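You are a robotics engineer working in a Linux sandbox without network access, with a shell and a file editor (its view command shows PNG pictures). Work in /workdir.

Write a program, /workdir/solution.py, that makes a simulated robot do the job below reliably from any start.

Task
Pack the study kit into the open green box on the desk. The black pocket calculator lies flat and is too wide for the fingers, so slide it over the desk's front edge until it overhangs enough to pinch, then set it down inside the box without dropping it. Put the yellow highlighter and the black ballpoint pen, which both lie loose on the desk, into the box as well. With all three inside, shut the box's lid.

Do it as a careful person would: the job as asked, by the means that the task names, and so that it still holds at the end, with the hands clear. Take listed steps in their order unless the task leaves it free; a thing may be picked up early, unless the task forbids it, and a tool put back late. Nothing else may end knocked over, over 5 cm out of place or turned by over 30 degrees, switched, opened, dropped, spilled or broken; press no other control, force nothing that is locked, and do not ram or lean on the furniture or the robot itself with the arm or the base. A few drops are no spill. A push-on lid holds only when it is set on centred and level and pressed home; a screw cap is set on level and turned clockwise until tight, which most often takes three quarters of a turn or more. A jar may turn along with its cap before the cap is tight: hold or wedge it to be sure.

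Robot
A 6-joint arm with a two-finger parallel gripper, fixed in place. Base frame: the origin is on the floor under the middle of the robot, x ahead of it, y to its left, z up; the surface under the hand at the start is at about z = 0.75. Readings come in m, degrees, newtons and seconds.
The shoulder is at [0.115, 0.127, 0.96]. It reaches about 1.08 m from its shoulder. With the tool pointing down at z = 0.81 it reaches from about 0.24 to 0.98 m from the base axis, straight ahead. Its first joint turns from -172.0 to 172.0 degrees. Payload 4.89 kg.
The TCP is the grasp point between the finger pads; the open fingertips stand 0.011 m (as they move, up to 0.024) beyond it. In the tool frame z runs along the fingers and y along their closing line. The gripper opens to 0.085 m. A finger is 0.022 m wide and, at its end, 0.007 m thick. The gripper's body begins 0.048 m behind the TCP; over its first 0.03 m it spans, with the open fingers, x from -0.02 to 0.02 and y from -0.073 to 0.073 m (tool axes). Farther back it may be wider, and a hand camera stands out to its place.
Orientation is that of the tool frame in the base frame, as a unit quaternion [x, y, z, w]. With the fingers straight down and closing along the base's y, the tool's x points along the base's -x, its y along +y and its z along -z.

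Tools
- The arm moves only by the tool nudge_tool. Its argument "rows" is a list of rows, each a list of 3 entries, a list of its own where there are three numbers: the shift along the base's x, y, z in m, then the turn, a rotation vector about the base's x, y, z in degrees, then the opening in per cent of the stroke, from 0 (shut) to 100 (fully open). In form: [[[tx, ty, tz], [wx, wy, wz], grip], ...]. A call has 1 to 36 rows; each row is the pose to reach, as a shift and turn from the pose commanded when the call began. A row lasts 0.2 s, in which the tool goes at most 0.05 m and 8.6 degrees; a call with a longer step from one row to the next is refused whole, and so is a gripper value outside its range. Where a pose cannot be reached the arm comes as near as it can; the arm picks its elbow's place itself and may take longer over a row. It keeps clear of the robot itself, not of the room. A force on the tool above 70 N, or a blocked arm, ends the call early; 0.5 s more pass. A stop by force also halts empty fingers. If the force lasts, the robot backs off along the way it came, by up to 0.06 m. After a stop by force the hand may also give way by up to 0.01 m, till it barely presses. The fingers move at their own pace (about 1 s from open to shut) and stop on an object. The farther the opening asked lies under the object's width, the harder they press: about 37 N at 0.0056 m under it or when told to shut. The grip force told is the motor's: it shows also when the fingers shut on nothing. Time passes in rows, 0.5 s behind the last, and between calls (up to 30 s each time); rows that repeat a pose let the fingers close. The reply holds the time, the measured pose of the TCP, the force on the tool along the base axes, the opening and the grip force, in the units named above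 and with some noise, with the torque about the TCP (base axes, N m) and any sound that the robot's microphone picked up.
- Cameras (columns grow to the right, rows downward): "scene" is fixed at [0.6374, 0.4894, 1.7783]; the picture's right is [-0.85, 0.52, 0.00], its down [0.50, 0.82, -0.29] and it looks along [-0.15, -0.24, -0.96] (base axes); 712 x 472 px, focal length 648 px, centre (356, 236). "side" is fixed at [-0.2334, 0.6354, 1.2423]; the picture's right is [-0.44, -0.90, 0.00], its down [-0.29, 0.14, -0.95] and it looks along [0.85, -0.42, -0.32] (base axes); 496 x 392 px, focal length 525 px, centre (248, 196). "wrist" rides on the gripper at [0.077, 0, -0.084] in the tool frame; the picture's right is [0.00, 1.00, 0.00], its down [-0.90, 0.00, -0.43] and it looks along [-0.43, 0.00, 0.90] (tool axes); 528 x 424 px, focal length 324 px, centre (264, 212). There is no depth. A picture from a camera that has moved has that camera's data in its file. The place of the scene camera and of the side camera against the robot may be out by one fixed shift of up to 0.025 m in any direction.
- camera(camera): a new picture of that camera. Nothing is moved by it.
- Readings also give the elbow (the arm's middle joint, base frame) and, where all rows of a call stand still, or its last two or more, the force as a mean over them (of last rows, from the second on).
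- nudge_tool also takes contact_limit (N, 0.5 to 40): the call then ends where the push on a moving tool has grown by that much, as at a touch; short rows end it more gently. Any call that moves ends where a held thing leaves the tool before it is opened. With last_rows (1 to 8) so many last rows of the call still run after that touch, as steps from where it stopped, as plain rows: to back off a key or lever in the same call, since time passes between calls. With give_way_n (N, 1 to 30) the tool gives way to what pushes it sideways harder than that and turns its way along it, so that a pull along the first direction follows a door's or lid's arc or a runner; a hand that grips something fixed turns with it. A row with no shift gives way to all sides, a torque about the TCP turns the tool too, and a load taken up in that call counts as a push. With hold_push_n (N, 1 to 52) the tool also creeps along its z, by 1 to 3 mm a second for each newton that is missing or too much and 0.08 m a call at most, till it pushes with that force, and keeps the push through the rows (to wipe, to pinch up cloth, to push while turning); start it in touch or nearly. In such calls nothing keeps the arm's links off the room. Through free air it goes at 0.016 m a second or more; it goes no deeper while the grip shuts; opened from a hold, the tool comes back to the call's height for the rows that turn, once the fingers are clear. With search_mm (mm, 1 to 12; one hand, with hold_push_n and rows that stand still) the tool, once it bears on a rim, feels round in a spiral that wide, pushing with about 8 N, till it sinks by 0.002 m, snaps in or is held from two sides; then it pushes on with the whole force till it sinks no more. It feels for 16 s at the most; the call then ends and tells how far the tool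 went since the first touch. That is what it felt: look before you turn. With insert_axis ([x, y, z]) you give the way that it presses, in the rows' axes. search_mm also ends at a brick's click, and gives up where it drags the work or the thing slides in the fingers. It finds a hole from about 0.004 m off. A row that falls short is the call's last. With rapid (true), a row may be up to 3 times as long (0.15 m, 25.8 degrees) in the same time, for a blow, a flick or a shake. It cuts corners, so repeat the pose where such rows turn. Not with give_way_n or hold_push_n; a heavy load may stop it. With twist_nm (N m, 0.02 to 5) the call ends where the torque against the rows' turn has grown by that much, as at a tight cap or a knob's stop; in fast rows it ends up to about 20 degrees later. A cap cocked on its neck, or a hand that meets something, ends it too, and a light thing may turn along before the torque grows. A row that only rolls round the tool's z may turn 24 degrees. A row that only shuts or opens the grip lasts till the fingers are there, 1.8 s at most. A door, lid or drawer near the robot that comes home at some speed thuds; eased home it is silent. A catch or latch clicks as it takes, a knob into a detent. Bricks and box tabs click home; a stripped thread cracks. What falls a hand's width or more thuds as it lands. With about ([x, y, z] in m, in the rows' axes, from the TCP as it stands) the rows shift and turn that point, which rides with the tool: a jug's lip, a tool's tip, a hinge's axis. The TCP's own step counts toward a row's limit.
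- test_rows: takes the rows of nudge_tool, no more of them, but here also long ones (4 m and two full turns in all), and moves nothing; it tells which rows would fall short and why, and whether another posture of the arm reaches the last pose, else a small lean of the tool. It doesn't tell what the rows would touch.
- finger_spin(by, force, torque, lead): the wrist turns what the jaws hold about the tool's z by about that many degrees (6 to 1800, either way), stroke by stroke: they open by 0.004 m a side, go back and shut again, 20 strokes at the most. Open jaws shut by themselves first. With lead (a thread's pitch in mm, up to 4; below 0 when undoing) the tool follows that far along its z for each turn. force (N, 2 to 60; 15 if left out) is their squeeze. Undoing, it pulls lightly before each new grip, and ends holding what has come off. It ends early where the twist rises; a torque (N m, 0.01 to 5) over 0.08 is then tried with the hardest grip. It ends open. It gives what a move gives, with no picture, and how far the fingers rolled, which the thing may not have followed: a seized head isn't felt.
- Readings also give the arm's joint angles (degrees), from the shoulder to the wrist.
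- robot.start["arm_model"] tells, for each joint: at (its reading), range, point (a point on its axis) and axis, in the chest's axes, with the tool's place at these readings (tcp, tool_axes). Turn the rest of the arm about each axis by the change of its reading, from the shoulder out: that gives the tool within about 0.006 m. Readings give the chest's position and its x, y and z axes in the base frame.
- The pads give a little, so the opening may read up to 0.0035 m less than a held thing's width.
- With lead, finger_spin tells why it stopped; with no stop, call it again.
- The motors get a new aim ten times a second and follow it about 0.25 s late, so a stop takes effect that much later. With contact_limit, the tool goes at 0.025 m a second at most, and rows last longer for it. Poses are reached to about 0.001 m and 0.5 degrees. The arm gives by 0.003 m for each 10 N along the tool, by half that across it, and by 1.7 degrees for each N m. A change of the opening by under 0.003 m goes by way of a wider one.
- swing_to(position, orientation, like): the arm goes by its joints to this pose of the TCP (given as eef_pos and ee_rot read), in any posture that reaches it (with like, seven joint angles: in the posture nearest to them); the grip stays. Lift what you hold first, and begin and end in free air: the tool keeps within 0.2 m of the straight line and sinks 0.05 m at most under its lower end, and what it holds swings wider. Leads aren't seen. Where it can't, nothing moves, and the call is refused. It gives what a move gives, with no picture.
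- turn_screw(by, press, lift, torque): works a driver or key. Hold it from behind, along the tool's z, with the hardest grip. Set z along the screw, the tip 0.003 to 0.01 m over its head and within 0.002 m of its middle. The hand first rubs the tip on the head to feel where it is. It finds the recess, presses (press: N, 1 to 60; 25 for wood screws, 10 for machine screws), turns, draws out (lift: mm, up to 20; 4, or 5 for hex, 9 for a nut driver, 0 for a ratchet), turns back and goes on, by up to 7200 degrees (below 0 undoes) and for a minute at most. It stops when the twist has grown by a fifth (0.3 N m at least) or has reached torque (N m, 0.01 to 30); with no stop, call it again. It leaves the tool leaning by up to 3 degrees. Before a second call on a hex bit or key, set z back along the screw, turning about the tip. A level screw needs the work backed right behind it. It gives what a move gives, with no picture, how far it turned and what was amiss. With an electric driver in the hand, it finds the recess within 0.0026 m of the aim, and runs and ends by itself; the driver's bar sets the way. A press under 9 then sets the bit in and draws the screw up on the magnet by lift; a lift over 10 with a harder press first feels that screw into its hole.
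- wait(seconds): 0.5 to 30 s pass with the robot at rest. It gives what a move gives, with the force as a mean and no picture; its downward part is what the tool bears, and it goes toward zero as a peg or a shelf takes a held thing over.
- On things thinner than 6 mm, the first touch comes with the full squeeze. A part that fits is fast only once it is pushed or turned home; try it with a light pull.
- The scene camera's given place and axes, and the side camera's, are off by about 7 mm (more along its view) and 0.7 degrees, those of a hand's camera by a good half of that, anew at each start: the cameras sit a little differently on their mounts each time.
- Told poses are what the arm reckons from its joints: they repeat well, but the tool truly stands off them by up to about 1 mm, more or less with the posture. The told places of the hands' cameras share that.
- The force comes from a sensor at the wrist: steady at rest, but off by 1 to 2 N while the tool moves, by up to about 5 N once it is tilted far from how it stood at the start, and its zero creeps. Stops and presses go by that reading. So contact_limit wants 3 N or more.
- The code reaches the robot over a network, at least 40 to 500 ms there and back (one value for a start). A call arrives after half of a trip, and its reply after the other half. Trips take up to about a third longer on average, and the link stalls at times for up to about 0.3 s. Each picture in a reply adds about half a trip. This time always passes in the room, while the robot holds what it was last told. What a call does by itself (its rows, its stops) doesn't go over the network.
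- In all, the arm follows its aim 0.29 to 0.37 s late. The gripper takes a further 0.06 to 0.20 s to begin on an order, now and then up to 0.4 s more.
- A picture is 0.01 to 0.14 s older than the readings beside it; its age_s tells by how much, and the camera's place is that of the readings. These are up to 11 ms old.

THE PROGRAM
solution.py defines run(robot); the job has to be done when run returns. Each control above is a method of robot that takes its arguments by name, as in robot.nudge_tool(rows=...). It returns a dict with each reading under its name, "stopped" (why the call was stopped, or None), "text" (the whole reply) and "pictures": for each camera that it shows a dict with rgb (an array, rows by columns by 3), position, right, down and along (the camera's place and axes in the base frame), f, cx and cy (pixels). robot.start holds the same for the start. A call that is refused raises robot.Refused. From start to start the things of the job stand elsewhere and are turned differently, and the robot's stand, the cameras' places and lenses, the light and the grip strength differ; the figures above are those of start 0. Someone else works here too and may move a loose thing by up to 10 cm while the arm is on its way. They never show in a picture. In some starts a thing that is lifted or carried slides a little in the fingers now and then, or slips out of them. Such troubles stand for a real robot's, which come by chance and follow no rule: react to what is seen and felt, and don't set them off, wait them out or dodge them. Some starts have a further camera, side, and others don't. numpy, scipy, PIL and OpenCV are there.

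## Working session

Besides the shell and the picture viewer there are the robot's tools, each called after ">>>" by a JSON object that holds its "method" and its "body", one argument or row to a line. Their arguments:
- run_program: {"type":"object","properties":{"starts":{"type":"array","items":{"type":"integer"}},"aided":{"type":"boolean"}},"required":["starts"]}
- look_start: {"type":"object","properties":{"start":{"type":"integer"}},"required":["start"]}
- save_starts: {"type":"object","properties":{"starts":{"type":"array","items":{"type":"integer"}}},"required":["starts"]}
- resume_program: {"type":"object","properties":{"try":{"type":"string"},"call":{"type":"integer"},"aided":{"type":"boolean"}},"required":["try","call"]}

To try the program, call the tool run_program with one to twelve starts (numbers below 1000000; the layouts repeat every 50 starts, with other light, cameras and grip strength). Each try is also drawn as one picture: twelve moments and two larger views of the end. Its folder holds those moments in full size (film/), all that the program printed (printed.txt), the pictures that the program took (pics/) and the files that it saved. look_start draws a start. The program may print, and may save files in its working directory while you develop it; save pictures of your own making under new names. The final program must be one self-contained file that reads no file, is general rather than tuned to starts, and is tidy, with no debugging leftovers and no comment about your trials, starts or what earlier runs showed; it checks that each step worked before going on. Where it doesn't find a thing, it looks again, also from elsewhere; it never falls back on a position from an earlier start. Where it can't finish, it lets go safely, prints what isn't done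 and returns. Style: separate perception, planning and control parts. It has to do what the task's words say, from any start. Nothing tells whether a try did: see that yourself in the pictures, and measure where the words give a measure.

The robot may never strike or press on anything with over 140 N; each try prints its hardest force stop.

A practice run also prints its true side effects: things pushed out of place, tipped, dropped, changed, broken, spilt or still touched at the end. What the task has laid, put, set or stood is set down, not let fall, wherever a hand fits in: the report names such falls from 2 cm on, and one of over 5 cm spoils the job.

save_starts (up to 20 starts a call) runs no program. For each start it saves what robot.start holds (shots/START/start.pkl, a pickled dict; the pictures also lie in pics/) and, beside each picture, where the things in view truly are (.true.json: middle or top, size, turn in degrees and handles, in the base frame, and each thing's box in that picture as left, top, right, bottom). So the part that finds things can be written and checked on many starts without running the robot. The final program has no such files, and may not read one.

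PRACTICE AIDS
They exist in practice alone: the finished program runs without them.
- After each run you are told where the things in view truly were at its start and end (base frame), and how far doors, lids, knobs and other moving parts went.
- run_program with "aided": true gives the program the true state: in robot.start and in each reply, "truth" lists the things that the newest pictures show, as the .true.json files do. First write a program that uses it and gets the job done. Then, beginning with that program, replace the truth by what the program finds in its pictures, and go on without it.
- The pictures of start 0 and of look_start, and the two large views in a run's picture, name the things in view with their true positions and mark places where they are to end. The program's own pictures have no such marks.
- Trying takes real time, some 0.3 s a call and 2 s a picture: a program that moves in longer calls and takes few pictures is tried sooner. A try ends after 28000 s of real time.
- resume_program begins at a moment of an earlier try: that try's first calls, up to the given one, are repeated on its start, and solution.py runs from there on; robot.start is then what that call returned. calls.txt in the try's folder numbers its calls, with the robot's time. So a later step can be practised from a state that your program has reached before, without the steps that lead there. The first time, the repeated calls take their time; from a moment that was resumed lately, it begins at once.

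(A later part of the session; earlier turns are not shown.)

```bash
cd /workdir && cat src/d_ctl.py src/z_dev.py; cat dev/build.sh
```

```text
# --------------------------------------------------------------------------------------
# Control
# --------------------------------------------------------------------------------------

class Trouble(Exception):
    """A step didn't work."""


class Arm:
    """Moves the tool through poses and keeps track of what was commanded."""

    ROWS_PER_CALL = 36

    def __init__(self, robot):
        self.robot = robot
        self.reading = robot.start
        self.pose = self.measured
        self.opening = min(self.width, STROKE)

    @property
    def measured(self):
        return Pose(np.array(self.reading["eef_pos"], float),
                    Rotation.from_quat(self.reading["ee_rot"]).as_matrix())

    @property
    def width(self):
        return self.reading["grip_width"]

    @property
    def flipped(self):
        return self.reading["joint angles"][5] < 0

    def _rows(self, steps):
        return [[(step.pose.position - self.pose.position).tolist(),
                 Rotation.from_matrix(step.pose.axes @ self.pose.axes.T).as_rotvec(degrees=True).tolist(),
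                 float(np.clip(100 * step.opening / STROKE, 0, 100))] for step in steps]

    def follow(self, steps, **options):
        """Runs one row for each step. Gives why the arm stopped early, or None."""
        for first in range(0, len(steps), self.ROWS_PER_CALL):
            part = steps[first:first + self.ROWS_PER_CALL]
            self.reading = self.robot.nudge_tool(rows=self._rows(part), **options)
            trace(self, part)  #DEV
            if self.reading["stopped"]:
                self.pose = self.measured
                self.opening = part[0].opening if part[0].opening == part[-1].opening else self.width
                return self.reading["stopped"]
            self.pose, self.opening = part[-1].pose, part[-1].opening
        return None

    def line(self, poses, stride, spin=7.0, opening=None):
        """Steps along straight lines through poses, which ease in at the start and out at the end."""
        opening = self.opening if opening is None else opening
        poses = [self.pose, *poses]
        legs = [(b.position - a.position, Rotation.from_matrix(b.axes @ a.axes.T).as_rotvec(degrees=True))
                for a, b in zip(poses, poses[1:])]
        steps = []
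        for index, (start, (shift, twist)) in enumerate(zip(poses, legs)):
            count = int(np.ceil(max(np.linalg.norm(shift) / stride, np.linalg.norm(twist) / spin, 1e-3)))
            ease = [0.25, 0.6] if np.linalg.norm(shift) / count > 0.008 else []
            lengths = (ease if index == 0 else []) + [1.0] * count + (ease[::-1] if index == len(legs) - 1 else [])
            steps += [Step(Pose(start.position + share * shift, turn(twist, share) @ start.axes), opening)
                      for share in np.cumsum(lengths) / sum(lengths)]
        return steps

    def move(self, *poses, stride=0.04, spin=7.0, opening=None):
        """Goes through free air and comes to rest."""
        steps = self.line(poses, stride, spin, opening)
        stopped = self.follow(steps + steps[-1:])
        if stopped:
            raise Trouble(f"the arm was stopped ({stopped})")
        self.pose = self.measured
        if np.linalg.norm(self.pose.position - poses[-1].position) > 0.015:
            raise Trouble("the arm fell short of its aim")

    def feel(self, pose, stride=0.002, limit=4.0):
        """Goes slowly toward a pose. Tells whether it touched something on the way."""
        return self.follow(self.line([pose], stride), contact_limit=limit) is not None

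    def press(self, poses, force, stride=0.008, spin=4.0):
        """Goes through poses while it bears down with a force."""
        self.follow([Step(self.pose, self.opening)] * 5, hold_push_n=force)
        for pose in poses:
            stopped = self.follow(self.line([pose], stride, spin), hold_push_n=force)
            if stopped:
                raise Trouble(f"the arm was stopped ({stopped})")

    def grip(self, opening):
        """Sets the fingers and waits for them. Gives the width that they reach."""
        self.follow([Step(self.pose, opening)] * 3)
        return self.width

    def can_reach(self, poses):
        reply = self.robot.test_rows(rows=self._rows([Step(pose, self.opening) for pose in poses]))
        log('  test', reply["text"][:150])  #DEV
        return "every row is in reach" in reply["text"]

    def swing(self, pose, like):
        self.reading = self.robot.swing_to(position=pose.position.tolist(), like=list(like),
                                           orientation=Rotation.from_matrix(pose.axes).as_quat().tolist())
        trace(self, [])  #DEV
        self.pose = self.measured
        if self.reading["stopped"]:
            raise Trouble(f"the arm was stopped ({self.reading['stopped']})")


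class Packer:
    """The job, step by step."""

    WORK_AREA = Frame(0.62, 0.15, 0.0)
    LOOKOUTS = [(0.60, 0.22, 0.0), (0.60, 0.45, 0.0), (0.64, -0.05, 0.0), (0.66, 0.2, 60.0), (0.5, 0.2, -60.0)]
    TURNING_PLACE = np.array([0.48, 0.15, 1.12])
    UPRIGHT_WRIST = (0, -10, 0, 105, 95, 90, 90)
    FLIPPED_WRIST = (0, -15, 0, 120, 0, -90, -90)

    def __init__(self, robot):
        self.robot = robot
        self.arm = Arm(robot)
        self.mounting = None
        self.box = None
        self.box_view = None
        self.edge = None

    # Looking

    def look(self):
        picture = self.robot.camera(camera="wrist")["pictures"]["wrist"]
        keep(self, picture)  #DEV
        return View(picture, np.zeros(6) if self.mounting is None else self.mounting,
                    finger_solids(self.arm.measured, self.arm.width))

    def travel(self, pose, opening=STROKE):
        """Takes the empty hand to a pose: straight if the box leaves room, else over it."""
        steps = self.arm.line([pose], 0.02, opening=opening)
        if self.box and min(box_clearance(self.box, hand_points(step)) for step in steps) > 0.025:
            self.arm.move(pose, opening=opening)
            return
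        start, end = (p.shifted(max(0.0, TRAVEL_Z - p.position[2]) * Z) for p in (self.arm.pose, pose))
        if start.position[2] > self.arm.pose.position[2] + 0.01:
            self.arm.move(start)
        self.arm.move(end, pose, opening=opening)

    def look_at(self, frame, distance, yaw=0.0, tilt=0.0):
        self.travel(viewpoint(frame.origin, distance, yaw, tilt))
        return self.look()

    def search(self, name, find, first=0):
        """Looks from one lookout after the other till find(view, near) gives something."""
        for x, y, yaw in self.LOOKOUTS[first:] + self.LOOKOUTS[:first]:
            near = Frame(x, y, 0.0)
            found = find(self.look_at(near, 0.5, yaw), near)
            if found is not None:
                return found
        raise Trouble(f"the {name} wasn't found")

    def calibrate(self):
        """Measures how the hand camera sits on its mount, with the calculator's keys as the target."""
        def sight(view, near):
            marks = find_face(view, near, 0.3)
            return None if marks is None else (view.picture, marks)

        self.box = self.search("box", lambda view, near: find_box(view), first=1)
        sightings = [self.search("calculator", sight)]
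        spot, _ = frame_of_marks(View(sightings[0][0]), sightings[0][1])
        for distance, yaw in ((0.39, -75.0), (0.39, 75.0), (0.24, 20.0)):
            sightings.append(sight(self.look_at(spot, distance, yaw), spot))
        if None in sightings:
            raise Trouble("the calculator was lost from view")
        mounting, misfit = solve_mounting(sightings)
        log('mounting', (mounting * 1000).round(1), misfit)  #DEV
        if misfit > 0.8:
            raise Trouble("the views of the calculator don't agree")
        self.mounting = mounting

    def locate_box(self):
        """Measures the box from straight above, where its outline is its rim."""
        for _ in range(4):
            aim = self.box or self.search("box", lambda view, near: find_box(view), first=1)
            self.box_view = self.look_at(aim.frame.moved(-0.02), 0.41, aim.frame.yaw, 8.0)
            self.box = find_box(self.box_view, aim)
            log('box', self.box)  #DEV
            if self.box and self.box.frame.distance(aim.frame) < 0.02:
                return self.box
        raise Trouble("the box couldn't be measured")

    def locate_calculator(self, near):
        """Measures the calculator and the desk's edge from above."""
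        view = self.look_at(near.moved(), 0.3, 0.0, 20.0)
        calculator = find_calculator(view, near, 0.16)
        self.edge = find_desk_edge(view, Frame(near.x, near.y, 0.0), 0.3) or self.edge
        log('calc', calculator, 'edge', self.edge)  #DEV
        if calculator is None or self.edge is None:
            raise Trouble("the calculator and the desk's edge weren't both seen")
        return calculator

    def on_desk(self, frame):
        """Whether a place lies on the desk and outside the box."""
        inside = (abs(self.box.frame.to_local(frame.origin)[:2]) < (BOX_DEPTH / 2, BOX_LENGTH / 2)).all()
        return not inside and (self.edge is None or 0.0 < self.edge.to_local(frame.origin)[0] < 0.4)

    # The calculator

    def drag(self, calculator, frames, behind=0.0):
        """Presses both fingertips on the calculator and slides it through frames.

        Does nothing if, seen from close by, it isn't where it was.
        """
        arm = self.arm
        height = CALC_THICK + tip_reach(STROKE)
        yaws = wrist_yaws(frames[-1], self.box, height, STROKE)
        twist = yaws[0] - frames[-1].yaw
        spot = calculator.to_local(calculator.origin + behind * self.edge.axes[:, 0])
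        touch = Pose(calculator.to_base(spot) + height * Z, downward(calculator.yaw + twist))
        self.travel(touch.shifted(0.10 * Z))
        arm.move(touch.shifted(0.05 * Z))
        seen = find_calculator(self.look(), calculator, 0.05)
        log('  close', seen)  #DEV
        if seen is None or seen.distance(calculator) > 0.004 or abs(wrap(seen.yaw - calculator.yaw, 180)) > 3:
            arm.move(touch.shifted(0.12 * Z))
            return calculator
        arm.move(touch.shifted(0.008 * Z))
        if not arm.feel(touch.shifted(-0.008 * Z)) or abs(arm.pose.position[2] - touch.position[2]) > 0.004:
            arm.move(touch.shifted(0.12 * Z))
            return calculator
        level = (arm.pose.position[2] - DESK_Z) * Z
        arm.press([Pose(frame.to_base(spot) + level, downward(frame.yaw + twist)) for frame in frames], 9.0)
        arm.move(arm.pose.shifted(0.02 * Z), stride=0.006)
        arm.move(arm.pose.shifted(0.09 * Z))
        return frames[-1]

    def slide_to_edge(self):
        """Turns the calculator square to the desk's edge and slides it out till it overhangs."""
        def survey(view, near):
            self.edge = find_desk_edge(view, near, 0.35) or self.edge
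            calculator = find_calculator(view, near, 0.35)
            if calculator is None or not self.on_desk(calculator):
                return None
            rods = [find_rod(view, rod, calculator, 0.25, self.on_desk) for rod in (HIGHLIGHTER, PEN)]
            return calculator, [frame for frame in rods if frame]

        calculator, rods = self.search("calculator", survey)
        log('rods', rods)  #DEV
        for _ in range(8):
            calculator = self.locate_calculator(calculator)
            inward = self.edge.to_local(calculator.origin)[0]
            askew = abs(wrap(calculator.yaw - self.edge.yaw, 180))
            if askew < 4 and -0.003 < CALC_WIDTH / 2 - inward - OVERHANG < 0.006:
                return calculator
            spot, turned, goal = plan_slide(calculator, self.edge, self.box, rods)
            if askew > 10:
                calculator = self.drag(calculator, [spot, turned], behind=max(0.0, 0.02 - inward))
            else:
                calculator = self.drag(calculator, [goal] if inward < 0.05 else [turned, goal], behind=0.006)
        raise Trouble("the calculator didn't come to overhang the edge")

    def set_wrist(self, flipped):
        """Only with its wrist flipped does the arm hold the tool level so near its own base."""
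        if self.arm.flipped != flipped:
            upright, level = (Pose(self.TURNING_PLACE, forward(0.0, pitch)) for pitch in (90.0, 20.0))
            self.travel(upright if flipped else level)
            self.arm.swing(*((level, self.FLIPPED_WRIST) if flipped else (upright, self.UPRIGHT_WRIST)))

    def choose_leans(self, calculator):
        """The least sideways leans of the tool with which the pinch and the laying down are in reach."""
        for lean in (0.0, -10.0, 10.0, -18.0, 20.0, -26.0, -34.0):
            pinch, depth = plan_pinch(calculator, self.edge, lean)
            before = pinch.shifted(-(depth + 0.018) * pinch.axes[:, 2])
            way = [before.shifted(0.12 * Z), before.shifted(0.06 * Z), before, pinch,
                   *plan_carry(pinch, depth, lean, self.edge, self.box)]
            if self.arm.can_reach(way):
                for last_lean in (0.0, 12.0, 24.0, 34.0, 42.0):
                    if self.arm.can_reach(way + [s.pose for s in plan_lay_down(self.box, depth, lean, last_lean - 3)[3::4]]):
                        return lean, last_lean
        raise Trouble("no level pinch is in reach")

    def pack_calculator(self):
        arm = self.arm
        self.set_wrist(False)
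        if self.mounting is None:
            self.calibrate()
        if self.calculator_in_box():
            return
        calculator = self.slide_to_edge()

        self.set_wrist(True)
        lean, last_lean = self.choose_leans(calculator)
        pinch, depth = plan_pinch(calculator, self.edge, lean)
        log('leans', lean, last_lean, depth)  #DEV
        before = pinch.shifted(-(depth + 0.012) * pinch.axes[:, 2])
        arm.move(Pose(pinch.position + 0.12 * Z, forward(self.edge.yaw, 55.0, lean)), opening=0.05)
        seen = find_calculator(self.look(), calculator, 0.05)
        log('  flipped', seen)  #DEV
        arm.move(before.shifted(0.07 * Z), before, opening=0.04)
        self.look()  #DEV
        if arm.feel(pinch, stride=0.004):
            raise Trouble("a finger met something short of the pinch")
        arm.grip(0.02)
        if not CALC_THICK - 0.005 < arm.grip(0.0) < CALC_THICK + 0.004:
            raise Trouble("the pinch missed the calculator")
        self.look(); extra(self)  #DEV

        *way, landing = plan_carry(pinch, depth, lean, self.edge, self.box)
        arm.move(*way[:2], stride=0.012)
        arm.move(*way[2:-1], stride=0.03, spin=6.0)
        self.look(); extra(self)  #DEV
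        arm.move(way[-1], stride=0.02)
        arm.feel(landing.shifted(-0.008 * Z), limit=3.0)
        early = arm.pose.position[2] - landing.position[2]
        log('early', early)  #DEV
        self.look(); extra(self)  #DEV
        steps = plan_lay_down(self.box, depth - early / sin(SET_DOWN_PITCH), lean, last_lean)
        for k in range(0, 32, 4):  #DEV
            arm.follow(steps[k:k + 4]); self.look()  #DEV
        arm.move(arm.pose.shifted(-0.02 * arm.pose.axes[:, 2]), stride=0.004)
        arm.move(arm.pose.shifted(0.04 * Z), Pose(arm.pose.position + 0.10 * Z - 0.03 * X, forward(self.box.frame.yaw, 55.0, last_lean)),
                 Pose(np.r_[self.box.frame.to_base([-0.09, -0.03, 0])[:2], TRAVEL_Z], forward(self.box.frame.yaw, 30.0, last_lean)))
        self.set_wrist(False)
        if not self.calculator_in_box():
            raise Trouble("the calculator isn't seen in the box")

    def calculator_in_box(self):
        box = self.locate_box()
        calculator = find_calculator(self.box_view, box.frame, 0.06, lift=BOX_WALL)
        log('calc in box', calculator and box.frame.to_local(calculator.origin).round(4))  #DEV
        return calculator is not None and calculator.distance(box.frame) < 0.06

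    # The pens

    def pick_rod(self, rod):
        arm = self.arm
        frame = self.search(rod.name, lambda view, near: find_rod(view, rod, near, 0.3, self.on_desk), first=2)
        for _ in range(4):
            log(rod.name, frame)  #DEV
            yaw = wrist_yaws(frame, self.box, 0.025, 0.04)[0]
            self.travel(rod_pose(frame, yaw, 0.10), opening=0.05)
            arm.move(rod_pose(frame, yaw, 0.05))
            aim, frame = frame, find_rod(self.look(), rod, frame, 0.05, self.on_desk)
            if frame is None:
                raise Trouble(f"the {rod.name} is no longer where it was")
            if frame.distance(aim) < 0.015 and abs(wrap(frame.yaw - aim.yaw, 180)) < 8:
                break
        log('  close', frame)  #DEV
        yaw += wrap(frame.yaw - yaw, 180)
        arm.move(rod_pose(frame, yaw, 0.018), opening=rod.thick + 0.02)
        if arm.feel(rod_pose(frame, yaw, 0.001), stride=0.003):
            arm.move(arm.pose.shifted(0.0015 * Z))
        if not rod.thick - 0.004 < arm.grip(0.0) < rod.thick + 0.005:
            raise Trouble(f"the fingers missed the {rod.name}")

    def pack_rod(self, rod, lane, roll):
        arm = self.arm
        earlier = self.box_view, self.box
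        self.pick_rod(rod)
        box = self.box
        spot, yaw = box.frame.moved(lane), box.frame.yaw + 90.0
        over = BOX_HEIGHT + 0.025
        arm.move(arm.pose.shifted(over * Z), rod_pose(box.frame.moved(-0.02, -0.2), yaw, over, roll),
                 rod_pose(box.frame.moved(-0.01), yaw, over, roll), stride=0.03)
        self.look(); extra(self)  #DEV
        arm.move(rod_pose(spot, yaw, 0.05, roll), rod_pose(spot, yaw, 0.028, roll), stride=0.02)
        arm.feel(rod_pose(spot, yaw, 0.002, roll), limit=3.0)
        log('rod down', arm.pose.position[2] - rod_pose(spot, yaw, 0.0, roll).position[2])  #DEV
        arm.grip(rod.thick + 0.008)
        self.look()  #DEV
        arm.move(rod_pose(spot, yaw, 0.05, roll), rod_pose(box.frame.moved(-0.01), yaw, over, roll), stride=0.015)
        self.locate_box()
        if not rod_in_box(rod, self.box_view, self.box, *earlier):
            raise Trouble(f"the {rod.name} isn't seen in the box")

    # The lid

    def shut_lid(self):
        arm = self.arm
        approach, arc, home = plan_lid(self.box, 0.0)
        self.travel(approach[0].pose, approach[0].opening)
        self.look()  #DEV
        if arm.feel(approach[1].pose, stride=0.005):
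            raise Trouble("a finger met the lid's edge")
        for k in range(0, len(arc), 4):  #DEV
            arm.follow(arc[k:k + 4]); self.look()  #DEV
        arm.feel(home.pose, stride=0.0015)
        extra(self)  #DEV
        arm.move(arm.pose.shifted(0.005 * Z - 0.05 * arm.pose.axes[:, 2]), stride=0.01)
        if self.locate_box().lid > 4:
            raise Trouble("the lid isn't shut")


def run(robot):
    packer = Packer(robot)
    try:
        packer.pack_calculator()
        packer.pack_rod(HIGHLIGHTER, 0.018, -8.0)
        packer.pack_rod(PEN, -0.008, 0.0)
        packer.shut_lid()
    finally:
        dump()  #DEV


import pickle, re
_LOG, _KEEP = [], []
def log(*a):
    _LOG.append(re.sub(r'(\d\.\d{4})\d+', r'\1', ' '.join(str(x) for x in a).replace('np.float64', '')))
def trace(arm, part):
    l = arm.reading
    log('    t', l['time'], len(part), l['eef_pos'], 'F', l['contact_force'], 'w', l['grip_width'], l['grip_force'], 'q', [round(x) for x in l['joint angles']], l['stopped'] or '', *[x for x in l['text'].split('\n') if 'sound' in x or 'heard' in x or 'thud' in x or 'click' in x])
def keep(p, picture):
    _KEEP.append(dict(picture=picture, mounting=p.mounting, reading={k: v for k, v in p.arm.reading.items() if k != 'pictures'}))
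    log('  pic', len(_KEEP) - 1)
def extra(p):
    if 'truth' in p.robot.start and 'side' in p.robot.start['pictures']:
        p.robot.camera(camera='side')
def dump():
    pickle.dump(_KEEP, open('views.pkl', 'wb')); open('log.txt', 'w').write('\n'.join(_LOG) + '\n')
class _Spy:
    def __init__(s, r): s.r = r
    def __getattr__(s, n): return getattr(s.r, n)
    def camera(s, camera):
        r = s.r.camera(camera=camera)
        if 'truth' in r and camera == 'wrist':
            log('      truth', *['%s %s %s %s|' % (t['name'][-6:], t['centre'], t.get('yaw', t.get('now')), t.get('tilt', '')) for t in r['truth'] if 'centre' in t and t['name'] in ('calculator', 'keepsake box', 'keepsake box lid', 'highlighter', 'ballpoint pen')])
        return r
_run = run
def run(robot):
    try: _run(_Spy(robot))
    finally: dump()
cd /workdir; cat src/*.py > dev/sol.py; cp dev/sol.py solution.py; python3 -c "import solution"
```

```bash
cd /workdir && cut -c1-230 runs/006_start0/log.txt | sed -n '1,400p' | grep -v '^  pic' | awk 'NR>60' | head -150
```

```text
    t 104.8 3 [0.4011, 0.2456, 0.7576] F [-2.0, 0.0, 0.9] w 0.0203 0.1 q [38, 49, 0, 145, 103, -128, -90] 
    t 106.5 3 [0.4011, 0.2456, 0.7574] F [-2.0, 0.0, 0.9] w 0.012 36.7 q [38, 49, 0, 145, 103, -128, -90] 
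      truth ulator [0.444, 0.245, 0.757] 0.0 1| ighter [0.595, 0.053, 0.757] -90.0 90| ke box [0.555, 0.453, 0.788] -90.0 0| nt pen [0.602, -0.097, 0.754] -90.0 90| ox lid [0.656, 0.453, 0.896] 105.0 |
    t 109.6 11 [0.4254, 0.2452, 0.798] F [-1.8, 0.8, -1.0] w 0.012 37.1 q [34, 39, 0, 145, 94, -124, -90] 
    t 114.9 23 [0.5537, 0.4543, 0.9258] F [-1.3, -1.2, 0.0] w 0.012 36.3 q [38, 41, 0, 65, -48, -109, -57] 
      truth ulator [0.577, 0.453, 0.89] 0.0 58| ighter [0.595, 0.053, 0.757] -90.0 90| ke box [0.555, 0.453, 0.788] -90.0 0| nt pen [0.602, -0.097, 0.754] -90.0 90| ox lid [0.656, 0.453, 0.896] 105.0 |
    t 117.6 9 [0.569, 0.4537, 0.8485] F [-1.1, -0.8, 0.2] w 0.012 36.7 q [37, 46, 0, 67, -40, -108, -58] 
    t 120.7 15 [0.5686, 0.4541, 0.8296] F [-1.3, -0.5, 1.1] w 0.012 36.7 q [37, 47, 0, 68, -38, -108, -58] stopped in row 12: the force on the tool changed by as much as was asked; the commanded pose now lies on the row's line, as
early 0.0014
      truth ulator [0.591, 0.453, 0.793] 0.0 58| ighter [0.595, 0.053, 0.757] -90.0 90| ke box [0.555, 0.453, 0.788] -90.0 0| nt pen [0.602, -0.097, 0.754] -90.0 90| ox lid [0.656, 0.453, 0.896] 105.0 |
    t 123.0 4 [0.569, 0.4536, 0.8297] F [-0.9, -0.3, 1.2] w 0.0203 0.4 q [36, 48, 0, 68, -39, -107, -58] 
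      truth ulator [0.59, 0.453, 0.792] 0.0 55| ighter [0.595, 0.053, 0.757] -90.0 90| ke box [0.555, 0.453, 0.788] -90.0 0| nt pen [0.602, -0.097, 0.754] -90.0 90| ox lid [0.656, 0.453, 0.896] 105.0 |
    t 125.2 4 [0.5703, 0.4538, 0.8296] F [-1.0, -0.5, 0.9] w 0.0276 0.2 q [36, 48, 0, 67, -40, -107, -58] 
      truth ulator [0.588, 0.453, 0.792] 0.0 54| ighter [0.595, 0.053, 0.757] -90.0 90| ke box [0.555, 0.453, 0.788] -90.0 0| nt pen [0.602, -0.097, 0.754] -90.0 90| ox lid [0.656, 0.453, 0.896] 105.0 |
    t 126.8 4 [0.5707, 0.4536, 0.8234] F [-0.8, -0.2, 0.3] w 0.0369 0.1 q [35, 51, 0, 61, -49, -102, -58] 
      truth ulator [0.588, 0.453, 0.789] 0.0 46| ighter [0.595, 0.053, 0.757] -90.0 90| ke box [0.555, 0.453, 0.788] -90.0 0| nt pen [0.602, -0.097, 0.754] -90.0 90| ox lid [0.656, 0.453, 0.896] 105.0 |
    t 128.4 4 [0.5719, 0.4532, 0.8152] F [-1.6, -0.5, 1.6] w 0.046 1.3 q [33, 56, 0, 54, -58, -98, -58] 
      truth ulator [0.589, 0.452, 0.783] 0.0 35| ighter [0.595, 0.053, 0.757] -90.0 90| ke box [0.555, 0.453, 0.788] -90.0 0| nt pen [0.602, -0.097, 0.754] -90.0 90| ox lid [0.657, 0.453, 0.896] 105.0 |
    t 130.1 4 [0.5692, 0.4535, 0.8055] F [-1.6, -0.7, 0.8] w 0.05 0.5 q [33, 57, 0, 53, -59, -97, -58] 
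      truth ulator [0.587, 0.452, 0.778] 0.0 27| ighter [0.595, 0.053, 0.757] -90.0 90| ke box [0.556, 0.453, 0.788] -90.0 0| nt pen [0.602, -0.097, 0.754] -90.0 90| ox lid [0.657, 0.453, 0.896] 105.0 |
    t 131.7 4 [0.5681, 0.454, 0.795] F [-1.6, -0.4, 1.0] w 0.0543 0.3 q [33, 58, 0, 52, -60, -96, -59] 
      truth ulator [0.587, 0.453, 0.771] 0.0 16| ighter [0.595, 0.053, 0.757] -90.0 90| ke box [0.557, 0.453, 0.788] -90.0 0| nt pen [0.602, -0.097, 0.754] -90.0 90| ox lid [0.658, 0.453, 0.896] 105.0 |
    t 133.3 4 [0.5641, 0.4538, 0.7955] F [-0.8, -0.1, 1.4] w 0.0543 0.1 q [33, 58, 0, 53, -59, -96, -58] 
      truth ulator [0.585, 0.453, 0.76] 0.0 0| ighter [0.595, 0.053, 0.757] -90.0 90| ke box [0.557, 0.453, 0.788] -90.0 0| nt pen [0.602, -0.097, 0.754] -90.0 90| ox lid [0.658, 0.453, 0.896] 105.0 |
    t 134.9 4 [0.5602, 0.4539, 0.7966] F [-0.2, -0.1, 1.0] w 0.054 0.1 q [33, 57, 0, 54, -59, -96, -58] 
      truth ulator [0.585, 0.453, 0.76] 0.0 0| ighter [0.595, 0.053, 0.757] -90.0 90| ke box [0.557, 0.453, 0.788] -90.0 0| nt pen [0.602, -0.097, 0.754] -90.0 90| ox lid [0.658, 0.453, 0.896] 105.0 |
    t 136.9 6 [0.5564, 0.4536, 0.8162] F [-0.6, -0.7, 0.1] w 0.0543 0.2 q [33, 55, 0, 54, -60, -96, -58] 
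    t 140.6 15 [0.4639, 0.4236, 1.0403] F [-1.2, -0.5, 0.6] w 0.054 0.1 q [49, 19, 0, 89, -23, -130, -61] 
    t 143.9 13 [0.4802, 0.1498, 1.1198] F [-1.3, 0.0, 1.1] w 0.0851 0.1 q [4, -20, 0, 120, -11, -94, -88] 
    t 148.7 0 [0.4802, 0.1501, 1.1198] F [-0.6, -0.1, 0.5] w 0.0851 0.1 q [2, -9, 0, 102, 93, 90, 92] 
    t 153.0 18 [0.5491, 0.4538, 1.0636] F [-0.4, -0.1, 0.0] w 0.0851 0.1 q [30, 27, 0, 67, 86, 86, 29] 
      truth ulator [0.585, 0.453, 0.76] 0.0 0| ighter [0.595, 0.053, 0.757] -90.0 90| ke box [0.557, 0.453, 0.788] -90.0 0| nt pen [0.602, -0.097, 0.754] -90.0 90| ox lid [0.658, 0.453, 0.896] 105.0 |
box Box(frame=Frame(x=(0.5566), y=(0.4535), yaw=(0.5010)), lid=(105.4742))
calc in box [0.0279 0.0003 0.    ]
    t 157.8 18 [0.5869, -0.0501, 1.1489] F [0.2, -0.2, 1.3] w 0.0851 0.0 q [-20, 3, 0, 86, 89, 90, -20] 
      truth ulator [0.585, 0.453, 0.76] 0.0 0| ighter [0.595, 0.053, 0.757] -90.0 90| ke box [0.557, 0.453, 0.788] -90.0 0| nt pen [0.602, -0.097, 0.754] -90.0 90| ox lid [0.658, 0.453, 0.896] 105.0 |
highlighter Frame(x=(0.5978), y=(0.0532), yaw=(0.0717))
    t 162.4 13 [0.5984, 0.0537, 0.8741] F [0.2, 0.1, 0.7] w 0.05 0.0 q [-9, 17, 0, 113, 130, 90, -9] 
    t 164.5 7 [0.598, 0.0528, 0.8249] F [0.1, 0.0, 0.4] w 0.05 0.1 q [-9, 22, 0, 116, 137, 90, -9] 
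      truth ulator [0.585, 0.453, 0.76] 0.0 0| ighter [0.595, 0.053, 0.757] -90.0 90| ke box [0.557, 0.453, 0.788] -90.0 0| nt pen [0.602, -0.097, 0.754] -90.0 90| ox lid [0.658, 0.453, 0.896] 105.0 |
  close Frame(x=(0.5988), y=(0.0535), yaw=(-0.0375))
    t 166.7 6 [0.5985, 0.0539, 0.792] F [-0.1, 0.3, 0.9] w 0.034 0.2 q [-9, 26, 0, 116, 142, 90, -9] 
    t 168.6 6 [0.5992, 0.0531, 0.7761] F [-0.4, 0.2, 0.9] w 0.034 0.1 q [-9, 28, 0, 117, 144, 90, -9] 
    t 170.4 3 [0.5992, 0.0532, 0.7761] F [-0.4, 0.0, 1.3] w 0.016 37.2 q [-9, 28, 0, 117, 144, 90, -9] 
    t 176.9 29 [0.5433, 0.453, 0.8752] F [-0.4, -0.7, 0.8] w 0.016 36.5 q [33, 29, 0, 97, 132, 94, -58] 
      truth ulator [0.585, 0.453, 0.76] 0.0 0| ighter [0.546, 0.449, 0.857] 1.0 90| ke box [0.557, 0.453, 0.788] -90.0 0| nt pen [0.602, -0.097, 0.754] -90.0 90| ox lid [0.658, 0.453, 0.896] 105.0 |
    t 179.8 10 [0.5718, 0.4536, 0.8022] F [-0.4, -0.2, 0.7] w 0.016 37.3 q [32, 38, 0, 96, 140, 94, -59] 
    t 181.9 13 [0.5714, 0.4534, 0.7922] F [-1.0, -0.2, 1.4] w 0.016 36.7 q [32, 38, 0, 96, 141, 94, -59] stopped in row 8: the force on the tool changed by as much as was asked; the commanded pose now lies on the row's line, as fa
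rod down 0.0179
    t 183.6 3 [0.5714, 0.4534, 0.7922] F [-0.6, -0.3, 1.4] w 0.0224 0.1 q [32, 38, 0, 96, 141, 94, -59] 
      truth ulator [0.585, 0.452, 0.76] 0.0 0| ighter [0.575, 0.449, 0.773] 1.0 90| ke box [0.557, 0.453, 0.788] -90.0 0| nt pen [0.602, -0.097, 0.754] -90.0 90| ox lid [0.658, 0.453, 0.896] 105.0 |
    t 186.8 12 [0.5433, 0.4534, 0.8751] F [0.0, -0.4, 0.4] w 0.0224 0.0 q [33, 29, 0, 97, 133, 94, -58] 
    t 191.3 19 [0.5507, 0.4535, 1.0634] F [-0.4, 0.4, 0.7] w 0.0851 0.0 q [30, 26, 0, 67, 87, 86, 29] 
      truth ulator [0.585, 0.452, 0.76] 0.0 0| ighter [0.575, 0.449, 0.773] 1.0 90| ke box [0.557, 0.453, 0.788] -90.0 0| nt pen [0.602, -0.097, 0.754] -90.0 90| ox lid [0.658, 0.453, 0.896] 105.0 |
box Box(frame=Frame(x=(0.5568), y=(0.4535), yaw=(0.6193)), lid=(105.3709))
    t 195.9 18 [0.5884, -0.0499, 1.1486] F [-0.4, 0.6, 0.4] w 0.0851 0.2 q [-20, 3, 0, 86, 89, 90, -20] 
      truth ulator [0.585, 0.452, 0.76] 0.0 0| ighter [0.575, 0.449, 0.773] 1.0 90| ke box [0.557, 0.453, 0.788] -90.0 0| nt pen [0.602, -0.097, 0.754] -90.0 90| ox lid [0.658, 0.453, 0.896] 105.0 |
pen Frame(x=(0.6063), y=(-0.0965), yaw=(0.0764))
    t 200.2 12 [0.6061, -0.0966, 0.8747] F [-0.5, 0.0, 1.0] w 0.0503 0.1 q [-24, 18, 0, 111, 129, 90, -24] 
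    t 202.3 7 [0.6061, -0.0966, 0.8247] F [-0.8, 0.5, 0.8] w 0.0503 0.1 q [-24, 23, 0, 113, 136, 90, -24] 
      truth ulator [0.585, 0.452, 0.76] 0.0 0| ighter [0.575, 0.449, 0.773] 1.0 90| ke box [0.557, 0.453, 0.788] -90.0 0| nt pen [0.602, -0.097, 0.754] -90.0 90| ox lid [0.658, 0.453, 0.896] 105.0 |
  close Frame(x=(0.6045), y=(-0.0956), yaw=(1.6966))
    t 204.6 6 [0.6047, -0.0957, 0.7924] F [-0.9, 0.8, 1.0] w 0.0283 0.0 q [-24, 27, 0, 114, 141, 90, -25] 
    t 206.5 6 [0.605, -0.0958, 0.7755] F [-0.7, -0.2, 0.6] w 0.0283 0.0 q [-24, 29, 0, 115, 144, 90, -26] 
    t 208.8 3 [0.605, -0.0958, 0.7756] F [-0.8, 0.3, 0.7] w 0.0097 36.9 q [-24, 29, 0, 115, 144, 90, -26] 
    t 215.2 29 [0.5468, 0.4534, 0.8754] F [-0.7, 0.1, 1.0] w 0.0097 37.5 q [31, 31, 0, 91, 122, 90, -60] 
      truth ulator [0.585, 0.452, 0.76] 0.0 0| ighter [0.575, 0.449, 0.773] 1.0 90| ke box [0.557, 0.453, 0.788] -90.0 0| nt pen [0.547, 0.451, 0.854] 1.0 90| ox lid [0.658, 0.453, 0.896] 105.0 |
    t 218.2 10 [0.5491, 0.4534, 0.8024] F [-0.5, 0.1, 1.2] w 0.0097 36.8 q [31, 37, 0, 94, 131, 90, -60] 
    t 220.3 13 [0.5492, 0.4534, 0.7915] F [-0.3, -0.3, 1.8] w 0.0097 36.9 q [31, 38, 0, 94, 132, 90, -59] stopped in row 8: the force on the tool changed by as much as was asked; the commanded pose now lies on the row's line, as f
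rod down 0.0170
    t 221.8 3 [0.5492, 0.4534, 0.7915] F [-0.6, -0.1, 1.1] w 0.016 0.0 q [31, 38, 0, 94, 132, 90, -59] 
      truth ulator [0.585, 0.452, 0.76] 0.0 0| ighter [0.577, 0.449, 0.773] 1.0 90| ke box [0.557, 0.453, 0.788] -90.0 0| nt pen [0.549, 0.451, 0.77] 1.0 90| ox lid [0.658, 0.453, 0.896] 105.0 |
    t 225.0 12 [0.5459, 0.4539, 0.8752] F [-0.3, 0.8, 0.2] w 0.016 0.1 q [31, 31, 0, 91, 122, 90, -59] 
    t 229.3 18 [0.5513, 0.4528, 1.0633] F [-0.8, -0.2, 1.3] w 0.0847 0.1 q [30, 27, 0, 67, 86, 86, 29] 
      truth ulator [0.585, 0.452, 0.76] 0.0 0| ighter [0.577, 0.449, 0.773] 1.0 90| ke box [0.557, 0.453, 0.788] -90.0 0| nt pen [0.549, 0.451, 0.77] 1.0 90| ox lid [0.658, 0.453, 0.896] 105.0 |
box Box(frame=Frame(x=(0.5568), y=(0.4533), yaw=(0.5798)), lid=(105.3021))
    t 233.2 15 [0.6552, 0.455, 1.0257] F [-0.8, -0.5, 1.1] w 0.0448 0.1 q [30, 30, 0, 74, 117, 97, 118] 
      truth ulator [0.585, 0.452, 0.76] 0.0 0| ighter [0.577, 0.449, 0.773] 1.0 90| ke box [0.557, 0.453, 0.788] -90.0 0| nt pen [0.549, 0.451, 0.77] 1.0 90| ox lid [0.658, 0.453, 0.896] 105.0 |
    t 236.4 12 [0.6702, 0.4542, 0.9682] F [-1.0, -0.1, 1.5] w 0.0448 0.0 q [29, 33, 0, 77, 123, 97, 118] 
    t 237.9 4 [0.6367, 0.4534, 0.9702] F [-0.6, 0.0, 0.8] w 0.0448 0.1 q [30, 30, 0, 82, 125, 97, 119] 
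      truth ulator [0.585, 0.452, 0.76] 0.0 0| ighter [0.577, 0.449, 0.773] 1.0 90| ke box [0.557, 0.453, 0.788] -90.0 0| nt pen [0.549, 0.451, 0.77] 1.0 90| ox lid [0.646, 0.453, 0.9] 95.0 |
    t 239.5 4 [0.606, 0.4533, 0.9723] F [-0.7, -0.5, 0.6] w 0.0448 0.1 q [31, 27, 0, 86, 126, 97, 120] 
      truth ulator [0.585, 0.452, 0.76] 0.0 0| ighter [0.577, 0.449, 0.773] 1.0 90| ke box [0.557, 0.453, 0.788] -90.0 0| nt pen [0.549, 0.451, 0.77] 1.0 90| ox lid [0.63, 0.453, 0.901] 83.2 |
    t 241.2 4 [0.5767, 0.4528, 0.9692] F [0.1, -0.2, 1.0] w 0.0448 0.2 q [33, 24, 0, 91, 128, 98, 122] 
      truth ulator [0.585, 0.452, 0.76] 0.0 0| ighter [0.577, 0.449, 0.773] 1.0 90| ke box [0.557, 0.453, 0.788] -90.0 0| nt pen [0.549, 0.451, 0.77] 1.0 90| ox lid [0.615, 0.453, 0.899] 71.5 |
    t 242.8 4 [0.5513, 0.4528, 0.9592] F [-0.8, -0.1, 1.1] w 0.0448 0.0 q [35, 22, 0, 97, 135, 100, 123] 
      truth ulator [0.585, 0.452, 0.76] 0.0 0| ighter [0.577, 0.449, 0.773] 1.0 90| ke box [0.557, 0.453, 0.788] -90.0 0| nt pen [0.549, 0.451, 0.77] 1.0 90| ox lid [0.601, 0.453, 0.895] 60.3 |
    t 244.4 4 [0.5267, 0.452, 0.9444] F [-0.9, -0.7, 1.4] w 0.0448 0.1 q [37, 21, 0, 104, 144, 104, 124] 
      truth ulator [0.585, 0.452, 0.76] 0.0 0| ighter [0.577, 0.449, 0.773] 1.0 90| ke box [0.557, 0.453, 0.788] -90.0 0| nt pen [0.549, 0.451, 0.77] 1.0 90| ox lid [0.577, 0.453, 0.877] 37.7 |
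    t 246.0 4 [0.5064, 0.4526, 0.9248] F [-1.0, -0.3, 1.5] w 0.0448 0.1 q [40, 21, 0, 109, 153, 107, 126]  heard: thud
      truth ulator [0.585, 0.452, 0.76] 0.0 0| ighter [0.577, 0.449, 0.773] 1.0 90| ke box [0.557, 0.453, 0.788] -90.0 0| nt pen [0.549, 0.451, 0.77] 1.0 90| ox lid [0.557, 0.453, 0.833] -0.0 |
    t 247.6 4 [0.49, 0.4521, 0.9016] F [-0.5, -0.1, 0.4] w 0.0448 0.1 q [42, 23, 0, 114, 163, 111, 126] 
      truth ulator [0.585, 0.452, 0.76] 0.0 0| ighter [0.577, 0.449, 0.773] 1.0 90| ke box [0.557, 0.453, 0.788] -90.0 0| nt pen [0.549, 0.451, 0.77] 1.0 90| ox lid [0.557, 0.453, 0.833] -0.0 |
    t 249.2 4 [0.4782, 0.4521, 0.8752] F [-0.9, -1.1, 1.6] w 0.0448 0.1 q [44, 27, 0, 118, 174, 115, 127] 
      truth ulator [0.585, 0.452, 0.76] 0.0 0| ighter [0.577, 0.449, 0.773] 1.0 90| ke box [0.557, 0.453, 0.788] -90.0 0| nt pen [0.549, 0.451, 0.77] 1.0 90| ox lid [0.557, 0.453, 0.833] -0.0 |
    t 250.8 4 [0.4718, 0.4519, 0.8476] F [-1.3, -1.0, 1.3] w 0.0448 0.1 q [46, 32, 0, 120, 185, 118, 126] 
      truth ulator [0.585, 0.452, 0.76] 0.0 0| ighter [0.577, 0.449, 0.773] 1.0 90| ke box [0.557, 0.453, 0.788] -90.0 0| nt pen [0.549, 0.451, 0.77] 1.0 90| ox lid [0.557, 0.453, 0.833] -0.0 |
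    t 251.8 1 [0.4708, 0.4523, 0.84] F [-1.2, -1.4, 1.3] w 0.0448 0.0 q [46, 34, 0, 120, 188, 120, 126] 
      truth ulator [0.585, 0.452, 0.76] 0.0 0| ighter [0.577, 0.449, 0.773] 1.0 90| ke box [0.557, 0.453, 0.788] -90.0 0| nt pen [0.549, 0.451, 0.77] 1.0 90| ox lid [0.557, 0.453, 0.833] -0.0 |
    t 253.4 6 [0.4707, 0.4523, 0.8385] F [-0.9, -0.7, 2.0] w 0.0448 0.3 q [47, 35, 0, 120, 189, 120, 126] stopped in row 5: the force on the tool changed by as much as was asked; the commanded pose now lies on the row's line, as f
    t 256.4 11 [0.4358, 0.452, 0.8795] F [-1.3, -0.5, 0.8] w 0.0448 0.1 q [50, 27, 0, 122, 182, 122, 129] 
    t 261.1 20 [0.551, 0.453, 1.0628] F [-0.4, 0.7, 0.0] w 0.0847 0.1 q [30, 26, 0, 67, 87, 86, 29] 
      truth ulator [0.585, 0.452, 0.76] 0.0 0| ighter [0.577, 0.449, 0.773] 1.0 90| ke box [0.557, 0.453, 0.788] -90.0 0| nt pen [0.549, 0.451, 0.77] 1.0 90| ox lid [0.557, 0.453, 0.833] -0.0 |
box Box(frame=Frame(x=(0.5579), y=(0.4535), yaw=(0.2604)), lid=(1.2081))
```

View /workdir/runs/006_start0/film.png

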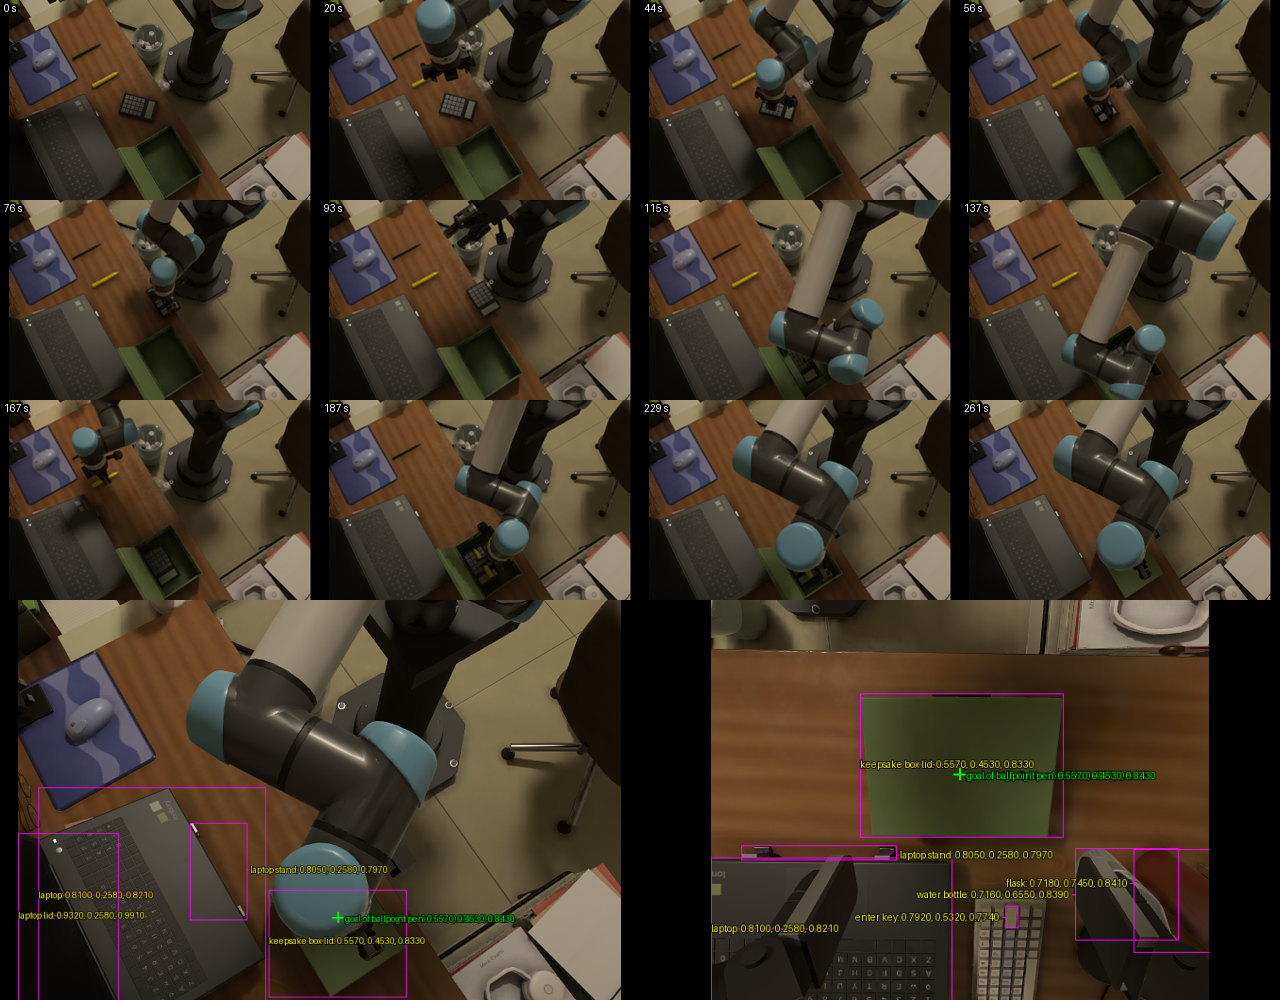

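```bash
cd /workdir && ls runs/006_start0/pics | grep png | tr '\n' ' '; grep -n "flipped\|leans\|mounting\|close\|calc F" runs/006_start0/log.txt; cat dev/mont.py; grep -h "stopped" runs/006_start0/log.txt | head -2
```

```text
000_scene.png 000_side.png 000_wrist.png 002_wrist.png 005_wrist.png 008_wrist.png 011_wrist.png 013_wrist.png 016_wrist.png 018_wrist.png 021_wrist.png 025_wrist.png 036_wrist.png 040_wrist.png 052_wrist.png 060_wrist.png 063_wrist.png 068_wrist.png 069_side.png 073_wrist.png 074_side.png 077_wrist.png 078_side.png 081_wrist.png 083_wrist.png 085_wrist.png 087_wrist.png 090_wrist.png 092_wrist.png 094_wrist.png 096_wrist.png 104_wrist.png 107_wrist.png 110_wrist.png 117_wrist.png 118_side.png 122_wrist.png 126_wrist.png 128_wrist.png 132_wrist.png 138_wrist.png 139_side.png 143_wrist.png 147_wrist.png 149_wrist.png 152_wrist.png 154_wrist.png 156_wrist.png 159_wrist.png 161_wrist.png 163_wrist.png 165_wrist.png 167_wrist.png 169_wrist.png 171_wrist.png 173_side.png 177_wrist.png 16:mounting [ -2.5  -1.8   1.9 -10.4   2.7  -8.2] 0.2247
29:calc Frame(x=(0.5419), y=(0.2210), yaw=43.4902) edge Frame(x=(0.4294), y=(0.2118), yaw=(-0.1224))
34:  close Frame(x=(0.5419), y=(0.2208), yaw=43.7615)
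45:calc Frame(x=(0.5288), y=(0.2197), yaw=0.8401) edge Frame(x=(0.4294), y=(0.2132), yaw=(-0.0032))
50:  close Frame(x=(0.5292), y=(0.2196), yaw=1.2412)
61:calc Frame(x=(0.4433), y=(0.2454), yaw=-0.0112) edge Frame(x=(0.4294), y=(0.2132), yaw=(-0.0032))
66:leans 0.0 0.0 0.0246
70:  flipped Frame(x=(0.4439), y=(0.2453), yaw=0.1206)
129:  close Frame(x=(0.5988), y=(0.0535), yaw=(-0.0375))
155:  close Frame(x=(0.6045), y=(-0.0956), yaw=(1.6966))
import sys,cv2,numpy as np
def mont(files,out,cols=3,w=None,labels=None):
    ims=[cv2.imread(f) if isinstance(f,str) else f for f in files]
    if w: ims=[cv2.resize(i,(w,int(w*ims[0].shape[0]/ims[0].shape[1])),interpolation=cv2.INTER_AREA) for i in ims]
    H=max(i.shape[0] for i in ims);W=max(i.shape[1] for i in ims)
    rows=(len(ims)+cols-1)//cols
    M=np.zeros((rows*H,cols*W,3),np.uint8)
    for k,i in enumerate(ims):
        M[k//cols*H:k//cols*H+i.shape[0],k%cols*W:k%cols*W+i.shape[1]]=i
        if labels: cv2.putText(M,str(labels[k]),(k%cols*W+3,k//cols*H+16),0,0.55,(0,255,255),1)
    cv2.imwrite(out,M)
if __name__=='__main__':
    mont(sys.argv[4:],sys.argv[1],int(sys.argv[2]),int(sys.argv[3]) or None,[f[-34:] for f in sys.argv[4:]])
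    t 48.2 9 [0.542, 0.2213, 0.7728] F [-0.8, 0.4, 1.0] w 0.0851 0.2 q [10, 27, 0, 119, 146, 90, -33] stopped in row 7: the force on the tool changed by as much as was asked; the commanded pose now lies on the row's line, as far along as the tool got
    t 70.0 9 [0.5348, 0.2193, 0.7727] F [-0.5, -0.3, 1.7] w 0.0851 0.2 q [10, 26, 0, 120, 146, 90, 9] stopped in row 7: the force on the tool changed by as much as was asked; the commanded pose now lies on the row's line, as far along as the tool got
```

```bash
cd /workdir && P=runs/006_start0/pics; python3 dev/mont.py dev/m1.png 3 528 $P/060_wrist.png $P/063_wrist.png $P/068_wrist.png $P/073_wrist.png $P/074_side.png $P/077_wrist.png $P/117_wrist.png $P/147_wrist.png $P/149_wrist.png
```

```text
(no output)
```

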